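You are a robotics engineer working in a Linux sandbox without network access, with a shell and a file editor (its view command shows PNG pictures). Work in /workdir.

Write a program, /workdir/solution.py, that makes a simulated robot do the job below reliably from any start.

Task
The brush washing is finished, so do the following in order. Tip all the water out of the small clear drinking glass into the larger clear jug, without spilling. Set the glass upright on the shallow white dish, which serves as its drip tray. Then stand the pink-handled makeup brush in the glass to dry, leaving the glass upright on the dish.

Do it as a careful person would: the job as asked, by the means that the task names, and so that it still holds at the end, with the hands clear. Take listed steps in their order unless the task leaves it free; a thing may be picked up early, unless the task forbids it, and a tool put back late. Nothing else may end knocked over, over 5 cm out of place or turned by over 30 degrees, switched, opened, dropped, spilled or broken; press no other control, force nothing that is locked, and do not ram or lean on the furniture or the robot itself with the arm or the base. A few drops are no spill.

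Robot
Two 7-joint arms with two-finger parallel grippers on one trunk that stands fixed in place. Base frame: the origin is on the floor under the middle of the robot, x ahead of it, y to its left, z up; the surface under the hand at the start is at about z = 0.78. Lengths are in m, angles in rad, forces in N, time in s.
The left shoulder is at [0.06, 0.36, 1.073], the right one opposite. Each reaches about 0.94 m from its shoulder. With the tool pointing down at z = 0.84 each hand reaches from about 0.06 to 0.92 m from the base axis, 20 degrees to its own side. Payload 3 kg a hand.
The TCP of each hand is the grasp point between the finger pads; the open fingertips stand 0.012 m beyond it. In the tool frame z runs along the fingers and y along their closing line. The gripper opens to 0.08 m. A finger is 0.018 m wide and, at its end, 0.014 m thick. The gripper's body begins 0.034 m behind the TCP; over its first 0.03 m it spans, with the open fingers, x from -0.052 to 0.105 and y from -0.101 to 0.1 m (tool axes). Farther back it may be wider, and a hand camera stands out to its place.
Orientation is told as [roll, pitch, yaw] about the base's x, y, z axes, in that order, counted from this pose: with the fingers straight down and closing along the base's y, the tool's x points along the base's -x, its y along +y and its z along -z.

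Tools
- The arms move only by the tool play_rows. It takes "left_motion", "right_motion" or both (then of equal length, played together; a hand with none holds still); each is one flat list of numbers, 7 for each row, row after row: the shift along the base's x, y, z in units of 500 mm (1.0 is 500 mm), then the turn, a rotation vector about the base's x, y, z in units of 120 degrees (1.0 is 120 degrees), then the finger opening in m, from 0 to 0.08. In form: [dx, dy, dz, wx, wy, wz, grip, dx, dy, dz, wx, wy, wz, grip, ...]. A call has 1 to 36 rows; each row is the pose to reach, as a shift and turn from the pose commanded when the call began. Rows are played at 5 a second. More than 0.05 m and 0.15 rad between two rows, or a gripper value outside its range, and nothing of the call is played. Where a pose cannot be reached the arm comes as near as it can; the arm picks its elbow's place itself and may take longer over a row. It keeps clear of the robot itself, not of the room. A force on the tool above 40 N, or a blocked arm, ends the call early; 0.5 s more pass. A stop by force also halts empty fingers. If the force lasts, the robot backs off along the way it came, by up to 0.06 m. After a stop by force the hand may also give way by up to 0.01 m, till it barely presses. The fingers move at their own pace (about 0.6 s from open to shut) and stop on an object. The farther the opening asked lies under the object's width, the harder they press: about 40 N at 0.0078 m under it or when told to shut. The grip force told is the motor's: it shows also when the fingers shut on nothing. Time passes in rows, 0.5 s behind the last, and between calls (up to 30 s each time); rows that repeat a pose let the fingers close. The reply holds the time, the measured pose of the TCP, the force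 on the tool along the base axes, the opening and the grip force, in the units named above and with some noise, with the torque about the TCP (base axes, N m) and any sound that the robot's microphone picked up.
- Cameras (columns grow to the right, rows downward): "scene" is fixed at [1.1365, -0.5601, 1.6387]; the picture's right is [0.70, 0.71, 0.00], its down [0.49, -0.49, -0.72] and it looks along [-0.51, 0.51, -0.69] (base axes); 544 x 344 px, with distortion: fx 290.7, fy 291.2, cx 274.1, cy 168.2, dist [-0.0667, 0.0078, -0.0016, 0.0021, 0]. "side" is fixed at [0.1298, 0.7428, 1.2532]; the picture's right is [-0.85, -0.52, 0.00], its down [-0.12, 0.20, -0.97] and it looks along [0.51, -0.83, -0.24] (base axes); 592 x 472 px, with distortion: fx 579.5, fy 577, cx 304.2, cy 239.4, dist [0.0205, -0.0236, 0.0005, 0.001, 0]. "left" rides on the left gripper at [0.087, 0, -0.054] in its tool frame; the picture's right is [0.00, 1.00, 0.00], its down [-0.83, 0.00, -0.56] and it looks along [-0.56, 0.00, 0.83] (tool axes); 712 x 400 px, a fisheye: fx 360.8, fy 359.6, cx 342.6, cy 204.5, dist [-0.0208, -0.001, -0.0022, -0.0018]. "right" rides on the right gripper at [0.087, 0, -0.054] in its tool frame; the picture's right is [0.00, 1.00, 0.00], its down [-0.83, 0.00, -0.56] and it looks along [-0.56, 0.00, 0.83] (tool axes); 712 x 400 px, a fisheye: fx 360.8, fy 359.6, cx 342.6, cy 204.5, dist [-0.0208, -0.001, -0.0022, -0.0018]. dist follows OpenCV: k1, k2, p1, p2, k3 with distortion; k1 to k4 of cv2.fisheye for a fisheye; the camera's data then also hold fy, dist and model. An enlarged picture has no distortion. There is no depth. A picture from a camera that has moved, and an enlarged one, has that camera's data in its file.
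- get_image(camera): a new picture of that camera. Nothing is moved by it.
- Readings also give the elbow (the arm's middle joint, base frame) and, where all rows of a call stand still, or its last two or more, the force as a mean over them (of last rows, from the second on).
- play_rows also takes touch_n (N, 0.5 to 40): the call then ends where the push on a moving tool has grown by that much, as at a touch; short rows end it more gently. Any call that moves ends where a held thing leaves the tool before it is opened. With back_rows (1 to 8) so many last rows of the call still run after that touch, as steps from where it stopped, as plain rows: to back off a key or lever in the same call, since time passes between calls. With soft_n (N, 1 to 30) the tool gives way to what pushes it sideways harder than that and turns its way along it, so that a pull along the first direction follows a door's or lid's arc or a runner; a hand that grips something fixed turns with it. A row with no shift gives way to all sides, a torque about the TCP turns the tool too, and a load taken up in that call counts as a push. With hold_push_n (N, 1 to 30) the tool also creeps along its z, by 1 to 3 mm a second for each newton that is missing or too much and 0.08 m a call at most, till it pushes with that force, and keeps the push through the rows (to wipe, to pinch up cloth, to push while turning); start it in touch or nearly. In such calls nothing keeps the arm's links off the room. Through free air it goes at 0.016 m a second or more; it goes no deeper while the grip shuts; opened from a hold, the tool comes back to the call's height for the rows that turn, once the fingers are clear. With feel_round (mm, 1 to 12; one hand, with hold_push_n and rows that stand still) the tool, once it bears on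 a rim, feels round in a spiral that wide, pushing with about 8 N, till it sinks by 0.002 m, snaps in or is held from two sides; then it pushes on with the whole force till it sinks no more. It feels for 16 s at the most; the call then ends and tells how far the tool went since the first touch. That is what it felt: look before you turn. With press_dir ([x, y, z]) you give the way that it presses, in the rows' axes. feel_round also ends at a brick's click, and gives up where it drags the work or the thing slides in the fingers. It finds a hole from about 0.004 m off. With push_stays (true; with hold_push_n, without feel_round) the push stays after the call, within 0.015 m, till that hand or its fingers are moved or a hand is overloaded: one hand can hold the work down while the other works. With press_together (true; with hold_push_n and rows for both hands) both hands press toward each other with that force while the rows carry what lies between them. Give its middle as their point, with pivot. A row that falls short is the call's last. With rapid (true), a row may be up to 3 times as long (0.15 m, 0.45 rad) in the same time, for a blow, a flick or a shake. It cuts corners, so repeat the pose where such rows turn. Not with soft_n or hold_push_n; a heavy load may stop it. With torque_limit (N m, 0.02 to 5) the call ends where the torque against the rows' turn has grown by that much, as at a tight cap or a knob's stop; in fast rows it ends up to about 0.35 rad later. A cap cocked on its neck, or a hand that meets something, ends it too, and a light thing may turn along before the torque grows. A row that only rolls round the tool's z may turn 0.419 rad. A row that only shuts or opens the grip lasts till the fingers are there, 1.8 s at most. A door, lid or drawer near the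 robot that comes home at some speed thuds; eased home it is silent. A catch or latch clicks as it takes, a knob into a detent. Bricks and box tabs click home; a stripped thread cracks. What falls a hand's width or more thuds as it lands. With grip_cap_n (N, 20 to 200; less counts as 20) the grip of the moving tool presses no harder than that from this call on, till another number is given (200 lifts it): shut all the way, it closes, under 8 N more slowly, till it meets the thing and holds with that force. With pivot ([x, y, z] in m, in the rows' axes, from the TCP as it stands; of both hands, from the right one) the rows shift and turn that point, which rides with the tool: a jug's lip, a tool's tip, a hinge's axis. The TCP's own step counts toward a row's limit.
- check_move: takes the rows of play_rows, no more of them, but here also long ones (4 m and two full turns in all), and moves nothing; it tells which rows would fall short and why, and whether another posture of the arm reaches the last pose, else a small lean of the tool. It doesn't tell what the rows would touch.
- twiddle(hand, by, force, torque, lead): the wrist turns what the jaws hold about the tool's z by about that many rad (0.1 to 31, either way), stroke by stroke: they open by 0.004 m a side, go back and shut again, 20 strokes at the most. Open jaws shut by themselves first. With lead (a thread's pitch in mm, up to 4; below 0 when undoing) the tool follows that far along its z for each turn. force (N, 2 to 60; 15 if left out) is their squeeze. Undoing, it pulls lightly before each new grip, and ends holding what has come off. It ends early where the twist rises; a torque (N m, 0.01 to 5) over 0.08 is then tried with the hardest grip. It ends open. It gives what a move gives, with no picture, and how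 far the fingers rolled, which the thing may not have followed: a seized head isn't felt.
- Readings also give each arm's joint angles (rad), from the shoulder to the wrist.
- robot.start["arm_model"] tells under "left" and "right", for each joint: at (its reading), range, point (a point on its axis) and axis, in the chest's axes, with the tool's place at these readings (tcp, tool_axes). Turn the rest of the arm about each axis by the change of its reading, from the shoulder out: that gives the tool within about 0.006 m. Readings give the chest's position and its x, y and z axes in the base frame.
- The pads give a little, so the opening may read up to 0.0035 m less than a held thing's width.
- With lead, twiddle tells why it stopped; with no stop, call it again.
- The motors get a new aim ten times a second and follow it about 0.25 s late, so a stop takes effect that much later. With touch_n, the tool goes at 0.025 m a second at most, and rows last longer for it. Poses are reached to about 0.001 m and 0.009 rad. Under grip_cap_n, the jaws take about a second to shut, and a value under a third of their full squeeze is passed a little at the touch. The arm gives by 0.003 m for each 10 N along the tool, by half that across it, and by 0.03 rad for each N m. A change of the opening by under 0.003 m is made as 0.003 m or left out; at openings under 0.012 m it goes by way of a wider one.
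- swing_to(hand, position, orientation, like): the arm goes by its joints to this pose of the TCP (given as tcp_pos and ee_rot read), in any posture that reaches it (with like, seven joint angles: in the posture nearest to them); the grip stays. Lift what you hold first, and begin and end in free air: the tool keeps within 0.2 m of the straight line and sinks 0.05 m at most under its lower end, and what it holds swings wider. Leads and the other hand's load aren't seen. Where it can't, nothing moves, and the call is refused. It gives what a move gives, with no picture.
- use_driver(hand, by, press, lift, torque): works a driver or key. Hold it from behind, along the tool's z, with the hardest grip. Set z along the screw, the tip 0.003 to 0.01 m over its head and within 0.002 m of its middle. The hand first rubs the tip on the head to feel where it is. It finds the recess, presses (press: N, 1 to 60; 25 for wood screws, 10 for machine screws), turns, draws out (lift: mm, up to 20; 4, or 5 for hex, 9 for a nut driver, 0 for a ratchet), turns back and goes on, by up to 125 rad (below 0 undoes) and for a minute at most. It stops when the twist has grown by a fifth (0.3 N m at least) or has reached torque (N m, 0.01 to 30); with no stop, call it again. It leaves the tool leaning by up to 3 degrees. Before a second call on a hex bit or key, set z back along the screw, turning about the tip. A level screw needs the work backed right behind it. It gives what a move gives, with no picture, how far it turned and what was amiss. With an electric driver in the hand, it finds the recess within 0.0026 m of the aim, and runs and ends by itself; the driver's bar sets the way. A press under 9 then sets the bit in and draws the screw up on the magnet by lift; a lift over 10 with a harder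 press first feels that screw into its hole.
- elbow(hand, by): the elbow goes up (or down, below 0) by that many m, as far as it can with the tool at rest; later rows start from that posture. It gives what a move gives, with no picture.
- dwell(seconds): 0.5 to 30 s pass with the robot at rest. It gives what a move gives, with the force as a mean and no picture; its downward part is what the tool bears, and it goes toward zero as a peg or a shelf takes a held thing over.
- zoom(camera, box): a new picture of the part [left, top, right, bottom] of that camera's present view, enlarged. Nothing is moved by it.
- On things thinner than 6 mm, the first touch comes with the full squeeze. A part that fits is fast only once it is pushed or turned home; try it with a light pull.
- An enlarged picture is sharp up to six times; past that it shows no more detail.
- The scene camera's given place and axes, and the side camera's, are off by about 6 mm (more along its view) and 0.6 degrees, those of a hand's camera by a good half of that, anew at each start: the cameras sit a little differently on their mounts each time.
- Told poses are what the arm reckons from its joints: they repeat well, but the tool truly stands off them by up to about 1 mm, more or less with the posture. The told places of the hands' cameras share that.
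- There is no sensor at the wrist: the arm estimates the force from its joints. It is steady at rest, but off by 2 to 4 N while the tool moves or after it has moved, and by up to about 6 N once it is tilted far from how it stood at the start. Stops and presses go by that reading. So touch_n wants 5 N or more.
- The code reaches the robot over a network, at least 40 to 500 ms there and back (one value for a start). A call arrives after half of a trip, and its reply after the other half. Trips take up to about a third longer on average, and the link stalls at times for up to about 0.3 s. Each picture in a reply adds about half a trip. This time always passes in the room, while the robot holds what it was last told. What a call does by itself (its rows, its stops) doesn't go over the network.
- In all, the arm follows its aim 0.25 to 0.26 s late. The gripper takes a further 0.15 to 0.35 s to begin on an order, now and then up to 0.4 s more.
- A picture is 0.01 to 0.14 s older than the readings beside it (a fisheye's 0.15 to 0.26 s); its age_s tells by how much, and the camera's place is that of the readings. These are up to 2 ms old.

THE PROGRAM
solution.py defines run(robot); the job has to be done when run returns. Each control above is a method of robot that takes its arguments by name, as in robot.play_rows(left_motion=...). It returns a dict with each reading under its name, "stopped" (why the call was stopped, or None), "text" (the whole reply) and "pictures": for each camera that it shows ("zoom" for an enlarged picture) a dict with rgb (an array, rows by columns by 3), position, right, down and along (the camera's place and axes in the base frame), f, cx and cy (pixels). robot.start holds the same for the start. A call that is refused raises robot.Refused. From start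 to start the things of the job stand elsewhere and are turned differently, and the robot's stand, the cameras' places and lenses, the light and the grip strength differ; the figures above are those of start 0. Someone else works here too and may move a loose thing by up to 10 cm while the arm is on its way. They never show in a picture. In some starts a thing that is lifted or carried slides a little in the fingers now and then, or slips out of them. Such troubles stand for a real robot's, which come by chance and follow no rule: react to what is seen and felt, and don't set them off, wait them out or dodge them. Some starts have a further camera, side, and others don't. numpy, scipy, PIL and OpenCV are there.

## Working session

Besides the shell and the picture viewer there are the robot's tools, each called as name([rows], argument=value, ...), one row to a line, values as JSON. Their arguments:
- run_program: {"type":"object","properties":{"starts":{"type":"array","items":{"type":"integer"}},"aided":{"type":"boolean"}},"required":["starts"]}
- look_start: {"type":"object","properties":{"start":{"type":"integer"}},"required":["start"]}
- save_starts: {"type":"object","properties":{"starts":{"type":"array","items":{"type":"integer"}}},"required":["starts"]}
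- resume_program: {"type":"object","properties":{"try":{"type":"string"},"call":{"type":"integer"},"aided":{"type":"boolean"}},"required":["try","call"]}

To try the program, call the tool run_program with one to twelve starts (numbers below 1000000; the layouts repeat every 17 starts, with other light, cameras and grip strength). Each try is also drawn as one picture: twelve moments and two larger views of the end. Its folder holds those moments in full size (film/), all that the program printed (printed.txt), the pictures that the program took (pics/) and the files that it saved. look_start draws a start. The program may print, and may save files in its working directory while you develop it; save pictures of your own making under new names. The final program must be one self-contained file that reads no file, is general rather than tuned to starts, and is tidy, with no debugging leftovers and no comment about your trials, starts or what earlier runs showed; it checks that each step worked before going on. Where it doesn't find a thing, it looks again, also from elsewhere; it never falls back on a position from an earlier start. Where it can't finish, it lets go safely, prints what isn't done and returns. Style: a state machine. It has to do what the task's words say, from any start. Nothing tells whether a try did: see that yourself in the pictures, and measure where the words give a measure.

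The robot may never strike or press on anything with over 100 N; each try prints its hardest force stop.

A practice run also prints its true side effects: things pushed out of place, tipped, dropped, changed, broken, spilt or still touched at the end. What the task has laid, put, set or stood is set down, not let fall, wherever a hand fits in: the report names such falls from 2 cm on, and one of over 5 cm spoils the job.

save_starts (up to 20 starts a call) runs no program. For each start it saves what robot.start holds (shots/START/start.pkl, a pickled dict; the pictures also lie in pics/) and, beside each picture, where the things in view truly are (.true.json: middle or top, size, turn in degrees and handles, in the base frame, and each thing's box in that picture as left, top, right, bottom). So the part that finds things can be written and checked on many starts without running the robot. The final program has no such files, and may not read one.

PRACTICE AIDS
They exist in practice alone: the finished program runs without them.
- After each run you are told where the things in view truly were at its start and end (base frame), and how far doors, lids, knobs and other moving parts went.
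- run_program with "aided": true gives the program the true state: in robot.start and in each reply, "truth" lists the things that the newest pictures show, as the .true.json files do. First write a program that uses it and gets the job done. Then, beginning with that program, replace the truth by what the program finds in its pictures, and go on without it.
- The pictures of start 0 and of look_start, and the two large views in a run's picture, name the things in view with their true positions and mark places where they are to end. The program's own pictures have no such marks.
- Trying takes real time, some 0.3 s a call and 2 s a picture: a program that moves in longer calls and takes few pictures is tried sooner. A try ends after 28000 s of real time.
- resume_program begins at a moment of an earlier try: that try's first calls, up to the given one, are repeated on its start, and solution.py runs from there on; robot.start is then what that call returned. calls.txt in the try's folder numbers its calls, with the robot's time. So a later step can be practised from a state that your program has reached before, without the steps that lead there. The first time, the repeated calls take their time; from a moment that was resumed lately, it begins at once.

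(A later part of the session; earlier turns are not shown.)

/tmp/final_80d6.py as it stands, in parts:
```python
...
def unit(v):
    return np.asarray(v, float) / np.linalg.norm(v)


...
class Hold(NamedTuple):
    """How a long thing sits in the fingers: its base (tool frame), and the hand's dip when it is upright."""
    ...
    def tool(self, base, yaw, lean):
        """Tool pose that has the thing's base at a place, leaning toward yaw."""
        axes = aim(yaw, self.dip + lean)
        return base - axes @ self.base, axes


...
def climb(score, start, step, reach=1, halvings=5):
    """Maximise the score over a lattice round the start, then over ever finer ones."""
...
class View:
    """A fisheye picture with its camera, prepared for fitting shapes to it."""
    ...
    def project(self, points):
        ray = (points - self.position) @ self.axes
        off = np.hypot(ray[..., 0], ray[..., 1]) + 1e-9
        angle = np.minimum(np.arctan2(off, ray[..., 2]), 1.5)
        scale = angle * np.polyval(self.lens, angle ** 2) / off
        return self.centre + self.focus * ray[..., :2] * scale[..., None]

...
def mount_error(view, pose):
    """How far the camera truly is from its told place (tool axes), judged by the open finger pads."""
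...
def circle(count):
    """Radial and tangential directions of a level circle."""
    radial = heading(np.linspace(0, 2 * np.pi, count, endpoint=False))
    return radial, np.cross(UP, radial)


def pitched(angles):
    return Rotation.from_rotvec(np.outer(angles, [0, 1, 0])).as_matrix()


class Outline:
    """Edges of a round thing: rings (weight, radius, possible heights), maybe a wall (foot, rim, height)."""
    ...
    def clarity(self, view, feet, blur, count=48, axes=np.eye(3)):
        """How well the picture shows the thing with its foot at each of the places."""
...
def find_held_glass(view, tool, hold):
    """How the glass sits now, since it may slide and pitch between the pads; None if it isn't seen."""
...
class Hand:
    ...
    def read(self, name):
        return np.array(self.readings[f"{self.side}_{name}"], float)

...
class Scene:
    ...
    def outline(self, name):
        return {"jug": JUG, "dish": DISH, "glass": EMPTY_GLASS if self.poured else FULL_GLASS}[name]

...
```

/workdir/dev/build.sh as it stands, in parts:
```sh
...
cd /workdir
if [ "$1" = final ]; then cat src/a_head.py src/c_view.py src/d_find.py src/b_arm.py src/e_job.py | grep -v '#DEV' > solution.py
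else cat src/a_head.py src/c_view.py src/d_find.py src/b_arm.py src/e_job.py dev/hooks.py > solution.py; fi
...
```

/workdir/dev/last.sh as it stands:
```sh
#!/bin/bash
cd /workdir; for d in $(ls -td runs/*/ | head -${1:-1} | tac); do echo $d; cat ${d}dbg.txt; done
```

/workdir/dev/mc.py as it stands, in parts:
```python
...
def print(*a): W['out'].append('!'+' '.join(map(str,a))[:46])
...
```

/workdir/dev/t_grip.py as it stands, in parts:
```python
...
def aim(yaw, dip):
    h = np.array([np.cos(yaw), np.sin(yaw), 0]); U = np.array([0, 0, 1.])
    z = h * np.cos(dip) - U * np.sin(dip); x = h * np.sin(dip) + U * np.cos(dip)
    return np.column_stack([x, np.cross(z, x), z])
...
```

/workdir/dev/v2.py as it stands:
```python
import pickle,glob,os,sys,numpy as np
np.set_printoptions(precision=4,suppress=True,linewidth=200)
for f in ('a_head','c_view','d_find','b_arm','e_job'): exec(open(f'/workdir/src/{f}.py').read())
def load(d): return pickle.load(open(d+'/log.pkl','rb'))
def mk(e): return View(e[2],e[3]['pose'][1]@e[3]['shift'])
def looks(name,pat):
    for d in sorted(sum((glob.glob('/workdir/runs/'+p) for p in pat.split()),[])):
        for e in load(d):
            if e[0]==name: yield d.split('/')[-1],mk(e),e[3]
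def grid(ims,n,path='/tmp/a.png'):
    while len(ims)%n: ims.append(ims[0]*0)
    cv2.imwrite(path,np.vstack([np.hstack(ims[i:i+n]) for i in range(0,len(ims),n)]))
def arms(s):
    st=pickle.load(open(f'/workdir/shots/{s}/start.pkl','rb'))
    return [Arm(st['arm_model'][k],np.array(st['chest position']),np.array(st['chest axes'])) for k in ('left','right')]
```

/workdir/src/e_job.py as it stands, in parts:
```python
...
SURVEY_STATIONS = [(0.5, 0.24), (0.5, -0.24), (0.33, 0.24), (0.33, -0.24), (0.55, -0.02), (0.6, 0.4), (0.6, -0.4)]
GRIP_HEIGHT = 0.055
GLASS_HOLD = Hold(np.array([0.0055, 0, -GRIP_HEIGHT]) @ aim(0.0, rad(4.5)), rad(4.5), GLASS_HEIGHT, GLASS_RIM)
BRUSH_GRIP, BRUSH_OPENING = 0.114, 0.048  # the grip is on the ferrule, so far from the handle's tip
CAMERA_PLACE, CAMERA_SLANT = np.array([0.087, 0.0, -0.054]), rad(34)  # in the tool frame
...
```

resume_program(try="030_start216", call=15, aided=true)

```text
start 216: the program ran to its end; ended at 545 s after 188 calls; force stops 0; side effects: none; picture: runs/053_start216/film.png
truly, at the start (base frame, m): rinse glass middle [0.662, 0.286, 0.828], turned 25.0 degrees; water jug middle [0.696, 0.09, 0.852], turned -179.0 degrees; trinket dish middle [0.74, -0.12, 0.792], turned -168.0 degrees; makeup brush middle [0.744, -0.325, 0.796], turned 82.0 degrees
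truly, at the end (base frame, m): rinse glass middle [0.676, 0.324, 0.828], turned 31.0 degrees; water jug middle [0.696, 0.09, 0.852], turned -179.0 degrees; trinket dish middle [0.74, -0.12, 0.792], turned -168.0 degrees; makeup brush middle [0.744, -0.325, 0.796], turned 82.0 degrees; lipstick cap middle [0.94, 0.23, 0.83], turned 90.0 degrees; lipstick middle [0.94, 0.23, 0.814], turned 90.0 degrees; left table drawer middle [0.818, 0.679, 0.671], slid to 0.0 (shut 0.0, open 0.33); middle table drawer middle [0.819, 0.049, 0.671], slid to 0.0 (shut 0.0, open 0.33); microfiber cloth middle [1.025, 0.44, 0.791], its own corners [[1.093, 0.332, 0.783], [1.113, 0.564, 0.784], [0.933, 0.552, 0.783], [0.954, 0.314, 0.785]], 69% lying open; lipstick cap middle [0.99, 0.15, 0.83], turned 90.0 degrees; lipstick middle [0.99, 0.15, 0.814], turned 90.0 degrees; polish cap middle [0.93, 0.07, 0.821], turned 90.0 degrees; nail polish middle [0.93, 0.07, 0.805], turned 90.0 degrees; makeup brush middle [0.99, -0.08, 0.796], turned 176.0 degrees; lipstick cap middle [1.05, 0.26, 0.83], turned 90.0 degrees; lipstick middle [1.05, 0.26, 0.814], turned 90.0 degrees
truly, parts that move: middle table drawer slides from 0 (shut) to 330 (open) mm: 0 at the start, 0 to 0 on the way, 0 at the end; left table drawer slides from 0 (shut) to 330 (open) mm: 0 at the start, 0 to 0 on the way, 0 at the end
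```

resume_program(try="029_start207", call=15, aided=true)

```text
start 207: the program ran to its end; ended at 567 s after 190 calls; force stops 1, the hardest at 40 N; side effects: none; picture: runs/054_start207/film.png
truly, at the start (base frame, m): rinse glass middle [0.651, 0.284, 0.828], turned -88.0 degrees; water jug middle [0.631, 0.095, 0.852], turned 137.0 degrees; trinket dish middle [0.592, -0.11, 0.792], turned -153.0 degrees; makeup brush middle [0.62, -0.355, 0.796], turned 16.0 degrees
truly, at the end (base frame, m): rinse glass middle [0.648, 0.28, 0.828], turned -76.0 degrees; water jug middle [0.631, 0.095, 0.852], turned 137.0 degrees; trinket dish middle [0.592, -0.11, 0.792], turned -153.0 degrees; makeup brush middle [0.62, -0.355, 0.796], turned 16.0 degrees; lipstick cap middle [0.84, 0.23, 0.83], turned 90.0 degrees; lipstick middle [0.84, 0.23, 0.814], turned 90.0 degrees; lipstick cap middle [0.89, 0.15, 0.83], turned 90.0 degrees; lipstick middle [0.89, 0.15, 0.814], turned 90.0 degrees; polish cap middle [0.83, 0.07, 0.821], turned 90.0 degrees; nail polish middle [0.83, 0.07, 0.805], turned 90.0 degrees; microfiber cloth middle [0.925, 0.44, 0.791], its own corners [[0.993, 0.331, 0.783], [1.013, 0.564, 0.784], [0.833, 0.551, 0.783], [0.854, 0.313, 0.785]], 69% lying open; lipstick cap middle [0.95, 0.26, 0.83], turned 90.0 degrees; lipstick middle [0.95, 0.26, 0.814], turned 90.0 degrees; polish cap middle [0.92, 0.05, 0.821], turned 110.0 degrees; nail polish middle [0.92, 0.05, 0.805], turned 110.0 degrees; powder compact lid middle [0.998, 0.15, 0.796], turned to -0.0 degrees (shut 0.0, open 115.0)
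truly, parts that move: powder compact lid turns from 0 (shut) to 115 (open) degrees: -0 at the start, -0 to -0 on the way, -0 at the end
```

resume_program(try="030_start220", call=25, aided=true)

```text
start 220: the program ran to its end; ended at 567 s after 189 calls; force stops 0; side effects: none; picture: runs/055_start220/film.png
truly, at the start (base frame, m): rinse glass middle [0.735, 0.447, 0.828], turned 145.0 degrees; water jug middle [0.725, 0.046, 0.852], turned 66.0 degrees; trinket dish middle [0.646, -0.181, 0.792], turned 103.0 degrees; makeup brush middle [0.676, -0.448, 0.796], turned 75.0 degrees
truly, at the end (base frame, m): rinse glass middle [0.736, 0.457, 0.828], turned 140.0 degrees; water jug middle [0.725, 0.046, 0.852], turned 66.0 degrees; trinket dish middle [0.646, -0.181, 0.792], turned 103.0 degrees; makeup brush middle [0.676, -0.448, 0.796], turned 75.0 degrees; left table drawer middle [0.769, 0.678, 0.671], slid to 0.0 (shut 0.0, open 0.33); cotton scrap middle [0.919, 0.67, 0.784], turned 90.0 degrees; microfiber cloth middle [0.975, 0.44, 0.791], its own corners [[1.043, 0.331, 0.783], [1.063, 0.564, 0.784], [0.883, 0.551, 0.783], [0.904, 0.313, 0.785]], 69% lying open; cotton scrap middle [0.92, 0.729, 0.784], turned -170.0 degrees; cotton scrap middle [0.954, 0.699, 0.784], turned 140.0 degrees; lipstick cap middle [0.89, 0.23, 0.83], turned 90.0 degrees; lipstick middle [0.89, 0.23, 0.814], turned 90.0 degrees; cotton scrap middle [0.956, 0.759, 0.784], turned -120.0 degrees; lipstick cap middle [1.0, 0.26, 0.83], turned 90.0 degrees; lipstick middle [1.0, 0.26, 0.814], turned 90.0 degrees; lipstick cap middle [0.94, 0.15, 0.83], turned 90.0 degrees; lipstick middle [0.94, 0.15, 0.814], turned 90.0 degrees
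truly, parts that move: left table drawer slides from 0 (shut) to 330 (open) mm: 0 at the start, 0 to 0 on the way, 0 at the end; glass cleaner trigger turns from 0 (shut) to 20 (open) degrees: -0 at the start, -0 to -0 on the way, -0 at the end
```

```bash
/workdir/dev/last.sh 3
```

```text
runs/053_start216/
{'cycles': 20, 'rows': 36, 'look': 1, 'h': 0.041}
0 h 246 w 70.9 fwd 0 side 1 rim 54 tilt 1 
7 h 245 w 73.6 fwd -8 side 2 rim 15 tilt 10 
11 h 246 w 73.3 fwd -6 side 2 rim 15 tilt 8 
18 h 246 w 70.6 fwd 0 side 1 rim 42 tilt 4 
runs/054_start207/
{'cycles': 20, 'rows': 36, 'look': 1, 'h': 0.041}
0 h 246 w 71.7 fwd 1 side -1 rim 55 tilt 0 
1 h 246 w 74.5 fwd -1 side 1 rim 7 tilt 0 
6 h 246 w 72.4 fwd -4 side 0 rim 24 tilt 13 
8 h 246 w 69.0 fwd 3 side -0 rim 54 tilt 9 
13 h 246 w 73.8 fwd 2 side 1 rim 5 tilt 13 
17 h 246 w 73.1 fwd 1 side -0 rim 10 tilt 16 
runs/055_start220/
{'cycles': 20, 'rows': 36, 'look': 1, 'h': 0.041}
0 h 245 w 69.5 fwd 1 side 1 rim 55 tilt 1 
1 h 246 w 69.1 fwd 1 side 1 rim 56 tilt 6 
4 h 246 w 72.0 fwd -6 side -1 rim 27 tilt 10 
7 h 246 w 70.6 fwd 1 side -0 rim 41 tilt 1 
16 h 245 w 71.6 fwd -4 side 0 rim 31 tilt 9 
```

```bash
cd /workdir; export OMP_NUM_THREADS=1 OPENBLAS_NUM_THREADS=1; python - <<'E'
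import re
s=open('src/e_job.py').read()
s=s.replace('''GRIP_HEIGHT = 0.055
GLASS_HOLD = Hold(np.array([0.0055, 0, -GRIP_HEIGHT]) @ aim(0.0, rad(4.5)), rad(4.5), GLASS_HEIGHT, GLASS_RIM)
''','''# The glass is held against the palm, as low as the gripper's heel allows: that leaves it room to slide.
GLASS_HOLD = Hold(np.array([0.008, 0, -0.041]) @ aim(0.0, rad(17)), rad(17), GLASS_HEIGHT, GLASS_RIM)
''')
open('src/e_job.py','w').write(s)
E
grep -n GRIP_HEIGHT src/* dev/*.py | head; cat > dev/slid.py <<'E'
exec(open('/workdir/dev/v2.py').read())
def cases(pat='053* 054* 055*'):
    for d in sorted(sum((glob.glob('/workdir/runs/'+p) for p in pat.split()),[])):
        L=pickle.load(open(d+'/slid.pkl','rb'))
        shift=mount_error(View(L[0][1],0),L[0][2])
        for tag,pic,pose,t,w in L[1:]:
            yield d[-3:],tag,View(pic,pose[1]@shift),pose,t,w
def draw(v,pose,h,im,col):
    ax=pose[1]@pitched(np.pi/2+h.dip)[0]; foot=pose[0]+pose[1]@h.base; r=circle(60)[0]
    for R,z in ((.0364,.095),(.0305,.006)):
        for p in v.project(foot+(R*r+z*UP)@ax.T): cv2.circle(im,tuple(np.round(p).astype(int)),1,col,-1)
if __name__=='__main__':
    ims=[]
    for n,tag,v,pose,t,w in cases():
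        h=find_held_glass(v,pose,GLASS_HOLD); im=v.rgb[...,::-1].astype(np.uint8).copy()
        true=(np.array(t['centre'])-pose[0])@pose[1]
        e=None if h is None else ((h.base+.0477*h.up-true)*1e3).round(1)
        print(n,tag,w,'true',(true*1e3).round(0),t['tilt'],'err',e,None if h is None else round(np.degrees(np.arcsin(-pose[1][2,2])-h.dip),1))
        if h: draw(v,pose,h,im,(0,0,255))
        ims.append(cv2.resize(im,None,fx=.55,fy=.55,interpolation=cv2.INTER_AREA))
    grid(ims,4)
E
python dev/slid.py
```

```text
dev/stub_job.py:3:GRIP_HEIGHT,GRIP_DIP,GRIP_AHEAD=0.055,rad(4.5),0.0055
dev/stub_job.py:4:def glass_grip(foot,yaw): return foot+GRIP_HEIGHT*UP-GRIP_AHEAD*heading(yaw),aim(yaw,GRIP_DIP)
216 around 0.0799 true [ 9. -0.  6.] 0 err [0.4 1.3 1.3] -0.2
216 lifted 0.0709 true [ 9. -1.  6.] 0 err [-2.8  2.1  2.3] 0.3
216 lifted 0.0736 true [-32.  -2.  10.] 10 err [-2.6  1.3  6.3] -0.2
216 lifted 0.0733 true [-31.  -1.  12.] 8 err [-1.7  1.   4.3] -1.7
216 lifted 0.0706 true [-3. -1.  9.] 4 err [-3.3  1.3  3.1] 2.4
207 around 0.0799 true [ 9. -0.  5.] 0 err [ 1.6 -0.7  0.5] -0.8
207 lifted 0.0717 true [8. 0. 6.] 0 err [-1.7 -0.3  1.6] -2.0
207 lifted 0.0745 true [-37.   0.  19.] 1 err [ 0.7 -0.4  1.4] -0.6
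207 lifted 0.0724 true [-22.  -0.  11.] 13 err [-0.8  0.3  6.9] 1.5
207 lifted 0.069 true [10.  1.  9.] 9 err [ 0.1 -0.6  7.7] -1.9
207 lifted 0.0738 true [-38.  -1.  22.] 13 err [-0.7  0.6  9. ] 2.3
207 lifted 0.0731 true [-33.  -0.  20.] 16 err [-4.2  0.5 11.5] 3.3
220 around 0.0799 true [10. -0.  5.] 0 err [-2.5  0.2  2.5] -1.7
220 lifted 0.0695 true [10. -0.  7.] 1 err [-2.1 -0.   1.5] -1.4
220 lifted 0.0691 true [11. -0.  6.] 6 err [-2.1 -0.   2.4] 4.6
220 lifted 0.072 true [-19.   1.   8.] 10 err [-1.8 -0.6  4.9] -2.6
220 lifted 0.0706 true [-4. -1. 11.] 1 err [-2.1  0.7  1.5] -0.6
220 lifted 0.0716 true [-15.  -0.   8.] 9 err [-1.4  0.3  4.3] -4.1
```

View /tmp/a.png

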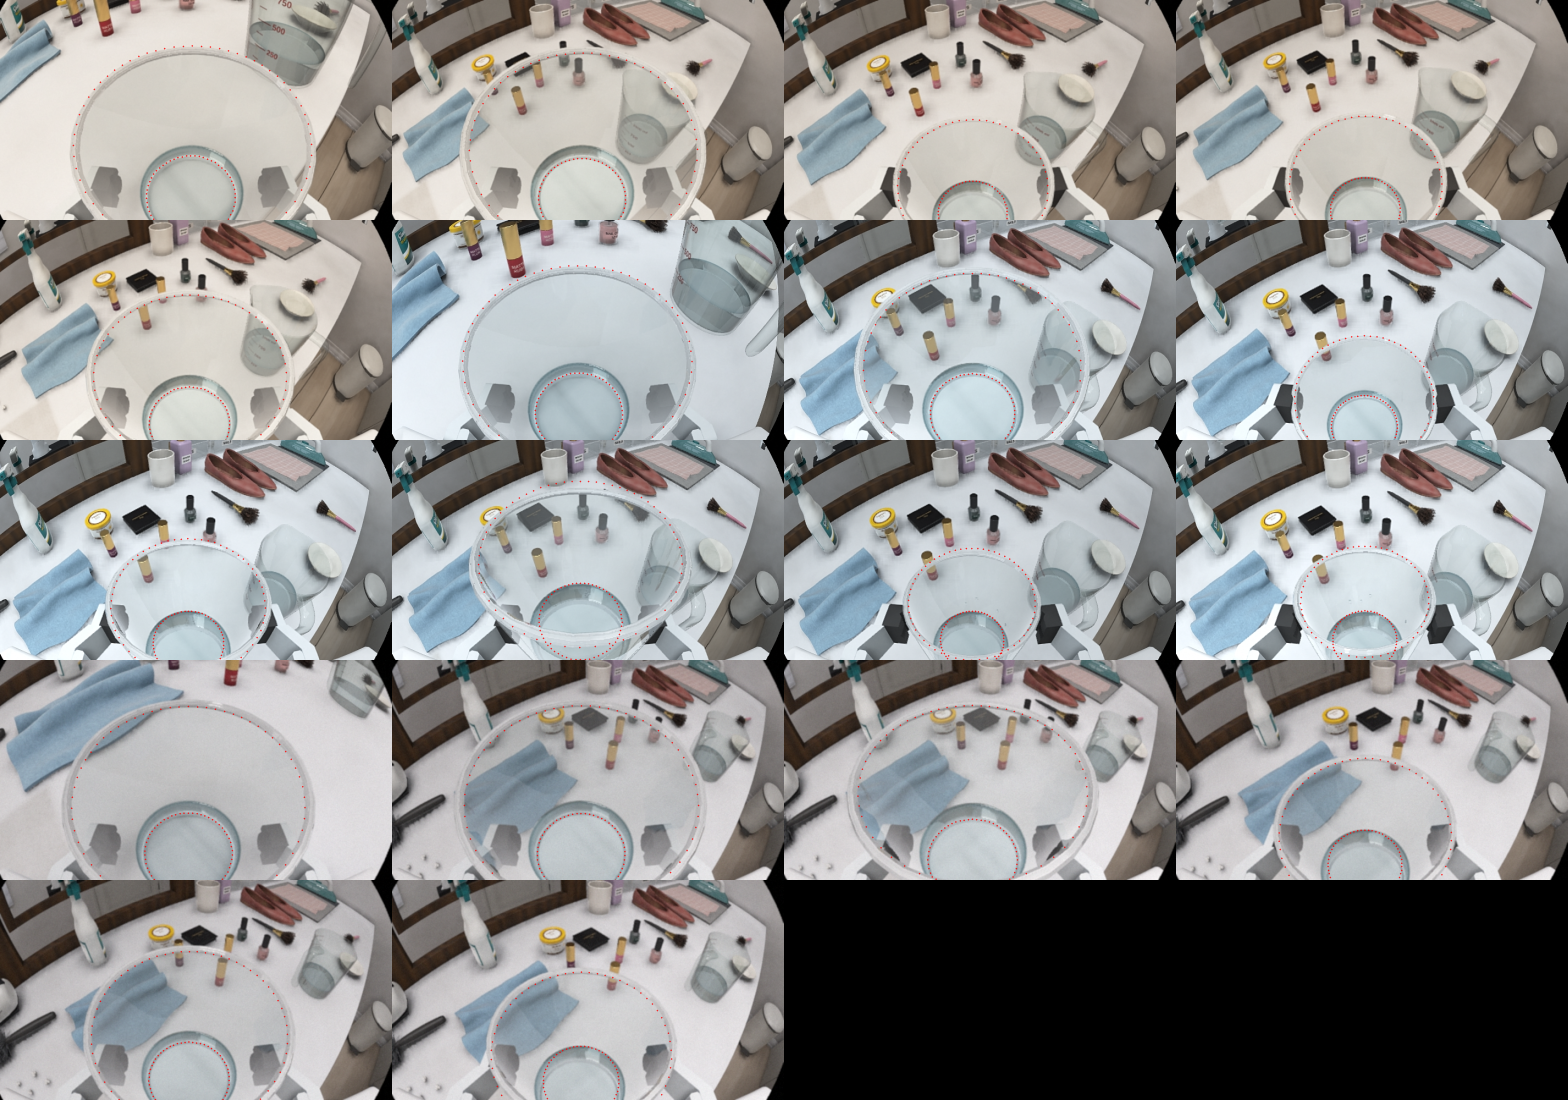

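```bash
cd /workdir; export OMP_NUM_THREADS=1 OPENBLAS_NUM_THREADS=1; cat > /tmp/s2.py <<'E'
__name__='x'
exec(open('/workdir/dev/slid.py').read())
ims=[]
for k,(n,tag,v,pose,t,w) in enumerate(cases()):
    true=(np.array(t['centre'])-pose[0])@pose[1]; d=np.arcsin(-pose[1][2,2])
    def mkh(dip):
        h=GLASS_HOLD._replace(dip=dip); return h._replace(base=true-.0477*h.up)
    def parts(h):
        ax=pose[1]@pitched(np.pi/2+h.dip)[0]; foot=(pose[0]+pose[1]@h.base)[None]
        return [round(float(Outline(.17,[r]).clarity(v,foot,3,64,ax)[0]),1) for r in HELD_GLASS.rings]
    h=find_held_glass(v,pose,GLASS_HOLD)
    print(k,n,t['tilt'],'fit',parts(h),'true+',parts(mkh(d-rad(t['tilt']))),'true-',parts(mkh(d+rad(t['tilt']))))
    if k in (2,8,9,11,15,14):
        im=v.rgb[...,::-1].astype(np.uint8).copy(); draw(v,pose,h,im,(0,0,255)); draw(v,pose,mkh(d-rad(t['tilt'])),im,(0,160,0))
        ims.append(cv2.resize(im[60:,90:590],None,fx=1.05,fy=1.05))
grid(ims,3)
E
python /tmp/s2.py
```

```text
0 216 0 fit [2.4, 2.4] true+ [2.0, 2.3] true- [2.0, 2.3]
1 216 0 fit [2.1, 2.5] true+ [1.6, 2.3] true- [1.6, 2.3]
2 216 10 fit [1.8, 1.8] true+ [1.8, 1.3] true- [0.4, 1.4]
3 216 8 fit [1.8, 1.9] true+ [1.7, 1.7] true- [0.6, 1.8]
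4 216 4 fit [2.2, 2.5] true+ [1.7, 2.2] true- [1.3, 1.9]
5 207 0 fit [2.4, 2.5] true+ [1.9, 2.2] true- [1.9, 2.2]
6 207 0 fit [2.1, 2.7] true+ [1.8, 2.6] true- [1.8, 2.6]
7 207 1 fit [1.9, 2.5] true+ [1.8, 2.3] true- [1.7, 2.4]
8 207 13 fit [1.7, 1.7] true+ [2.2, 1.2] true- [0.0, 1.0]
9 207 9 fit [2.0, 1.9] true+ [2.3, 1.2] true- [1.0, 1.8]
10 207 13 fit [2.3, 1.9] true+ [2.4, 0.9] true- [0.1, 1.3]
11 207 16 fit [2.1, 1.5] true+ [2.4, 0.6] true- [-0.1, 0.7]
12 220 0 fit [2.4, 2.3] true+ [1.8, 2.2] true- [1.8, 2.2]
13 220 1 fit [2.0, 2.6] true+ [1.7, 2.3] true- [1.6, 2.6]
14 220 6 fit [2.5, 2.0] true+ [2.1, 1.8] true- [1.0, 1.5]
15 220 10 fit [1.7, 1.8] true+ [1.7, 1.3] true- [0.7, 1.6]
16 220 1 fit [2.1, 2.5] true+ [1.8, 2.3] true- [1.6, 2.5]
17 220 9 fit [1.8, 1.9] true+ [1.8, 1.5] true- [0.7, 1.9]
```

View /tmp/a.png

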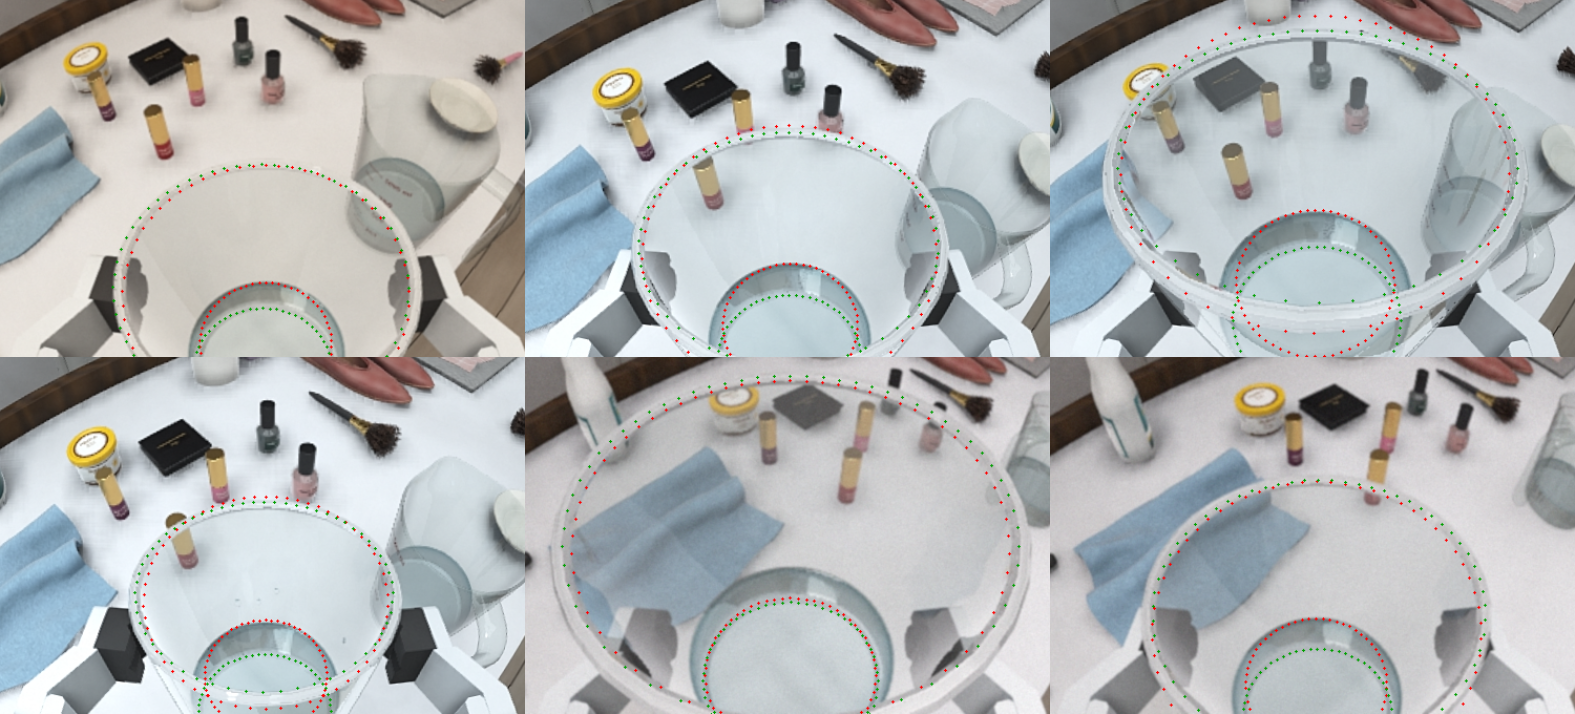

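```bash
cd /workdir; export OMP_NUM_THREADS=1 OPENBLAS_NUM_THREADS=1; cat > /tmp/s3.py <<'E'
__name__='x'
exec(open('/workdir/dev/slid.py').read())
import time
C=list(cases())
def fhg(view, tool, hold, outline, sig=.4, reach=(17,1,8,3), b1=5, b2=3, water=0):
    def poses(trials):
        axes = pitched(np.pi / 2 + trials[:, 3])
        return trials[:, :3] - GLASS_HEIGHT * axes[..., 2], axes
    def score(trials, blur):
        feet, axes = poses(trials)
        pitching = (trials[:, 3] - hold.dip) / sig
        s = outline.clarity(view, tool[0] + feet @ tool[1].T, blur, 64, tool[1] @ axes) - pitching ** 2
        if water:
            s = s + water*Outline(.17,[(1,.032,0)]).clarity(view, tool[0] + (feet+.024*axes[...,2]) @ tool[1].T, blur, 64)
        return s
    start = [0.026, 0, hold.top[2], hold.dip]
    fit, _ = climb(lambda trials: score(trials, b1), start, (0.002, 0.002, 0.002, 0.07), reach, 2)
    fit, clarity = climb(lambda trials: score(trials, b2), fit, (0.0007, 0.0005, 0.0007, 0.015), 2, 2)
    return hold._replace(base=poses(fit[None])[0][0], dip=fit[3]), clarity
W=Outline(0.17, [(1, 0.0364, 0.095), (0.7, 0.0305, 0.006),(0.5,0.032,0.021,0.024,0.027)])
for name,o,k in [('plain weak',HELD_GLASS,dict(sig=.8)),('ring',W,{}),('ring weak',W,dict(sig=.8)),('level',HELD_GLASS,dict(water=.3)),('level weak',HELD_GLASS,dict(water=.3,sig=.8)),('ring weak wide',W,dict(sig=.8,reach=(17,1,12,4)))]:
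    E=[];t0=time.time()
    for n,tag,v,pose,t,w in C:
        true=(np.array(t['centre'])-pose[0])@pose[1]; d=np.arcsin(-pose[1][2,2])
        h,c=fhg(v,pose,GLASS_HOLD,o,**k)
        E.append([*((h.base+.0477*h.up-true)*1e3),np.degrees(d-h.dip)-t['tilt'],c])
    E=np.array(E); print(name,round((time.time()-t0)/len(C),2),'\n dx',E[:,0].round(0),'\n dz',E[:,2].round(0),'\n dp',E[:,3].round(0),'min c',E[:,4].min().round(2))
E
python /tmp/s3.py
```

```text
plain weak 0.37 
 dx [ 1. -3. -2. -2. -3.  2. -2.  1.  1. -2. -0. -4.  1. -2. -2. -2. -2. -2.] 
 dz [ 1.  3.  6.  2.  3.  0.  1.  1.  1.  1.  8. 11.  1.  2.  2.  5.  2.  2.] 
 dp [ -0.   0. -10.  -3.  -2.  -1.  -2.  -2.  -1.  -0. -10. -13.  -1.  -1.  -1. -13.  -1.  -2.] min c 1.76
ring 0.74 
 dx [ 0. -3. -2. -3. -3.  2. -2.  1. -1. -2. -1. -5.  1. -2. -2. -2. -2. -2.] 
 dz [ 1.  2.  2.  2.  3.  0.  1.  1.  6.  1.  8. 11.  1.  2.  3.  1.  2.  3.] 
 dp [ -0.  -2.  -4.  -3.  -2.  -1.  -2.  -1. -11.  -0. -10. -12.  -0.  -3.  -2.  -4.  -2.  -4.] min c 1.62
ring weak 0.73 
 dx [ 0. -3. -3. -3. -3.  2. -2.  1.  0. -2. -1. -4.  1. -2. -2. -3. -2. -2.] 
 dz [ 1.  2.  3.  2.  3.  0.  1.  0.  2.  1.  8. 10.  1.  2.  2.  2.  2.  3.] 
 dp [ -0.  -2.  -2.  -2.  -1.  -1.  -2.  -1.  -1.  -0.  -9. -11.  -0.  -3.  -1.  -1.  -2.  -2.] min c 1.67
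level 0.44 
 dx [-3. -3. -3. -3. -3.  2. -2.  1. -2. -2. -1. -5.  1. -2. -2. -3. -2. -2.] 
 dz [ 2.  2.  2.  2.  3.  0.  1.  1.  1.  1.  8. 12.  1.  2.  2.  2.  2.  1.] 
 dp [  0.  -1.  -3.  -3.  -2.  -1.  -1.  -2.  -3.  -0. -10. -13.  -1.  -1.  -2.  -2.  -2.  -3.] min c 2.04
level weak 0.43 
 dx [-3. -3. -3. -3. -3.  2. -2.  1. -1. -2. -1. -4. -3. -2. -2. -3. -2. -2.] 
 dz [ 2.  2.  3.  2.  3.  0.  1.  1.  1.  1.  8. 11.  3.  2.  2.  2.  2.  2.] 
 dp [  0.  -2.  -2.  -1.  -2.  -1.  -1.  -2.  -0.  -0. -10. -12.  -2.  -2.  -1.  -1.  -2.  -2.] min c 2.06
ring weak wide 1.35 
 dx [ 0. -3. -3. -3. -3.  2. -2.  1.  0. -2. -1. -3.  1. -2. -2. -3. -2. -2.] 
 dz [1. 2. 3. 2. 3. 0. 1. 0. 2. 1. 8. 2. 1. 2. 2. 2. 2. 3.] 
 dp [-0. -2. -2. -2. -1. -1. -2. -1. -1. -0. -9. -4. -0. -3. -1. -1. -2. -2.] min c 1.73
```

```bash
cd /workdir; export OMP_NUM_THREADS=1; python - <<'E'
exec(open('/workdir/dev/v2.py').read())
ims=[]
for d in sorted(glob.glob('runs/023_*')):
    for e in load(d):
        if e[0] in('set_glass_R2','set_glass_L2') and e[3]['hold'] is None:
            v=mk(e); p,Q=e[3]['other']; im=v.rgb[...,::-1].astype(np.uint8).copy()
            c=v.project(p+Q@HEEL); side=abs(unit(p-v.position)@Q[:,1])
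            x,y=np.round(c).astype(int); im=cv2.copyMakeBorder(im,100,100,100,100,0)[y+30:y+170,x+20:x+180]
            if im.shape[:2]!=(140,160): continue
            im=cv2.resize(im,None,fx=3.2,fy=3.2,interpolation=cv2.INTER_CUBIC)
            for q,col in ((HEEL,(0,0,255)),(np.array([-.03,0,-.036]),(0,255,0))):
                u=(v.project(p+Q@q)-[x-80,y-70])*3.2; cv2.circle(im,tuple(np.round(u).astype(int)),3,col,-1)
            ims.append((side,im))
ims.sort(key=lambda a:-a[0]); print([round(a[0],2) for a in ims]); grid([a[1] for a in ims[:3]],3)
E
```

```text
[np.float64(0.75), np.float64(0.73), np.float64(0.72), np.float64(0.72), np.float64(0.72), np.float64(0.72), np.float64(0.71), np.float64(0.71), np.float64(0.68), np.float64(0.63)]
```

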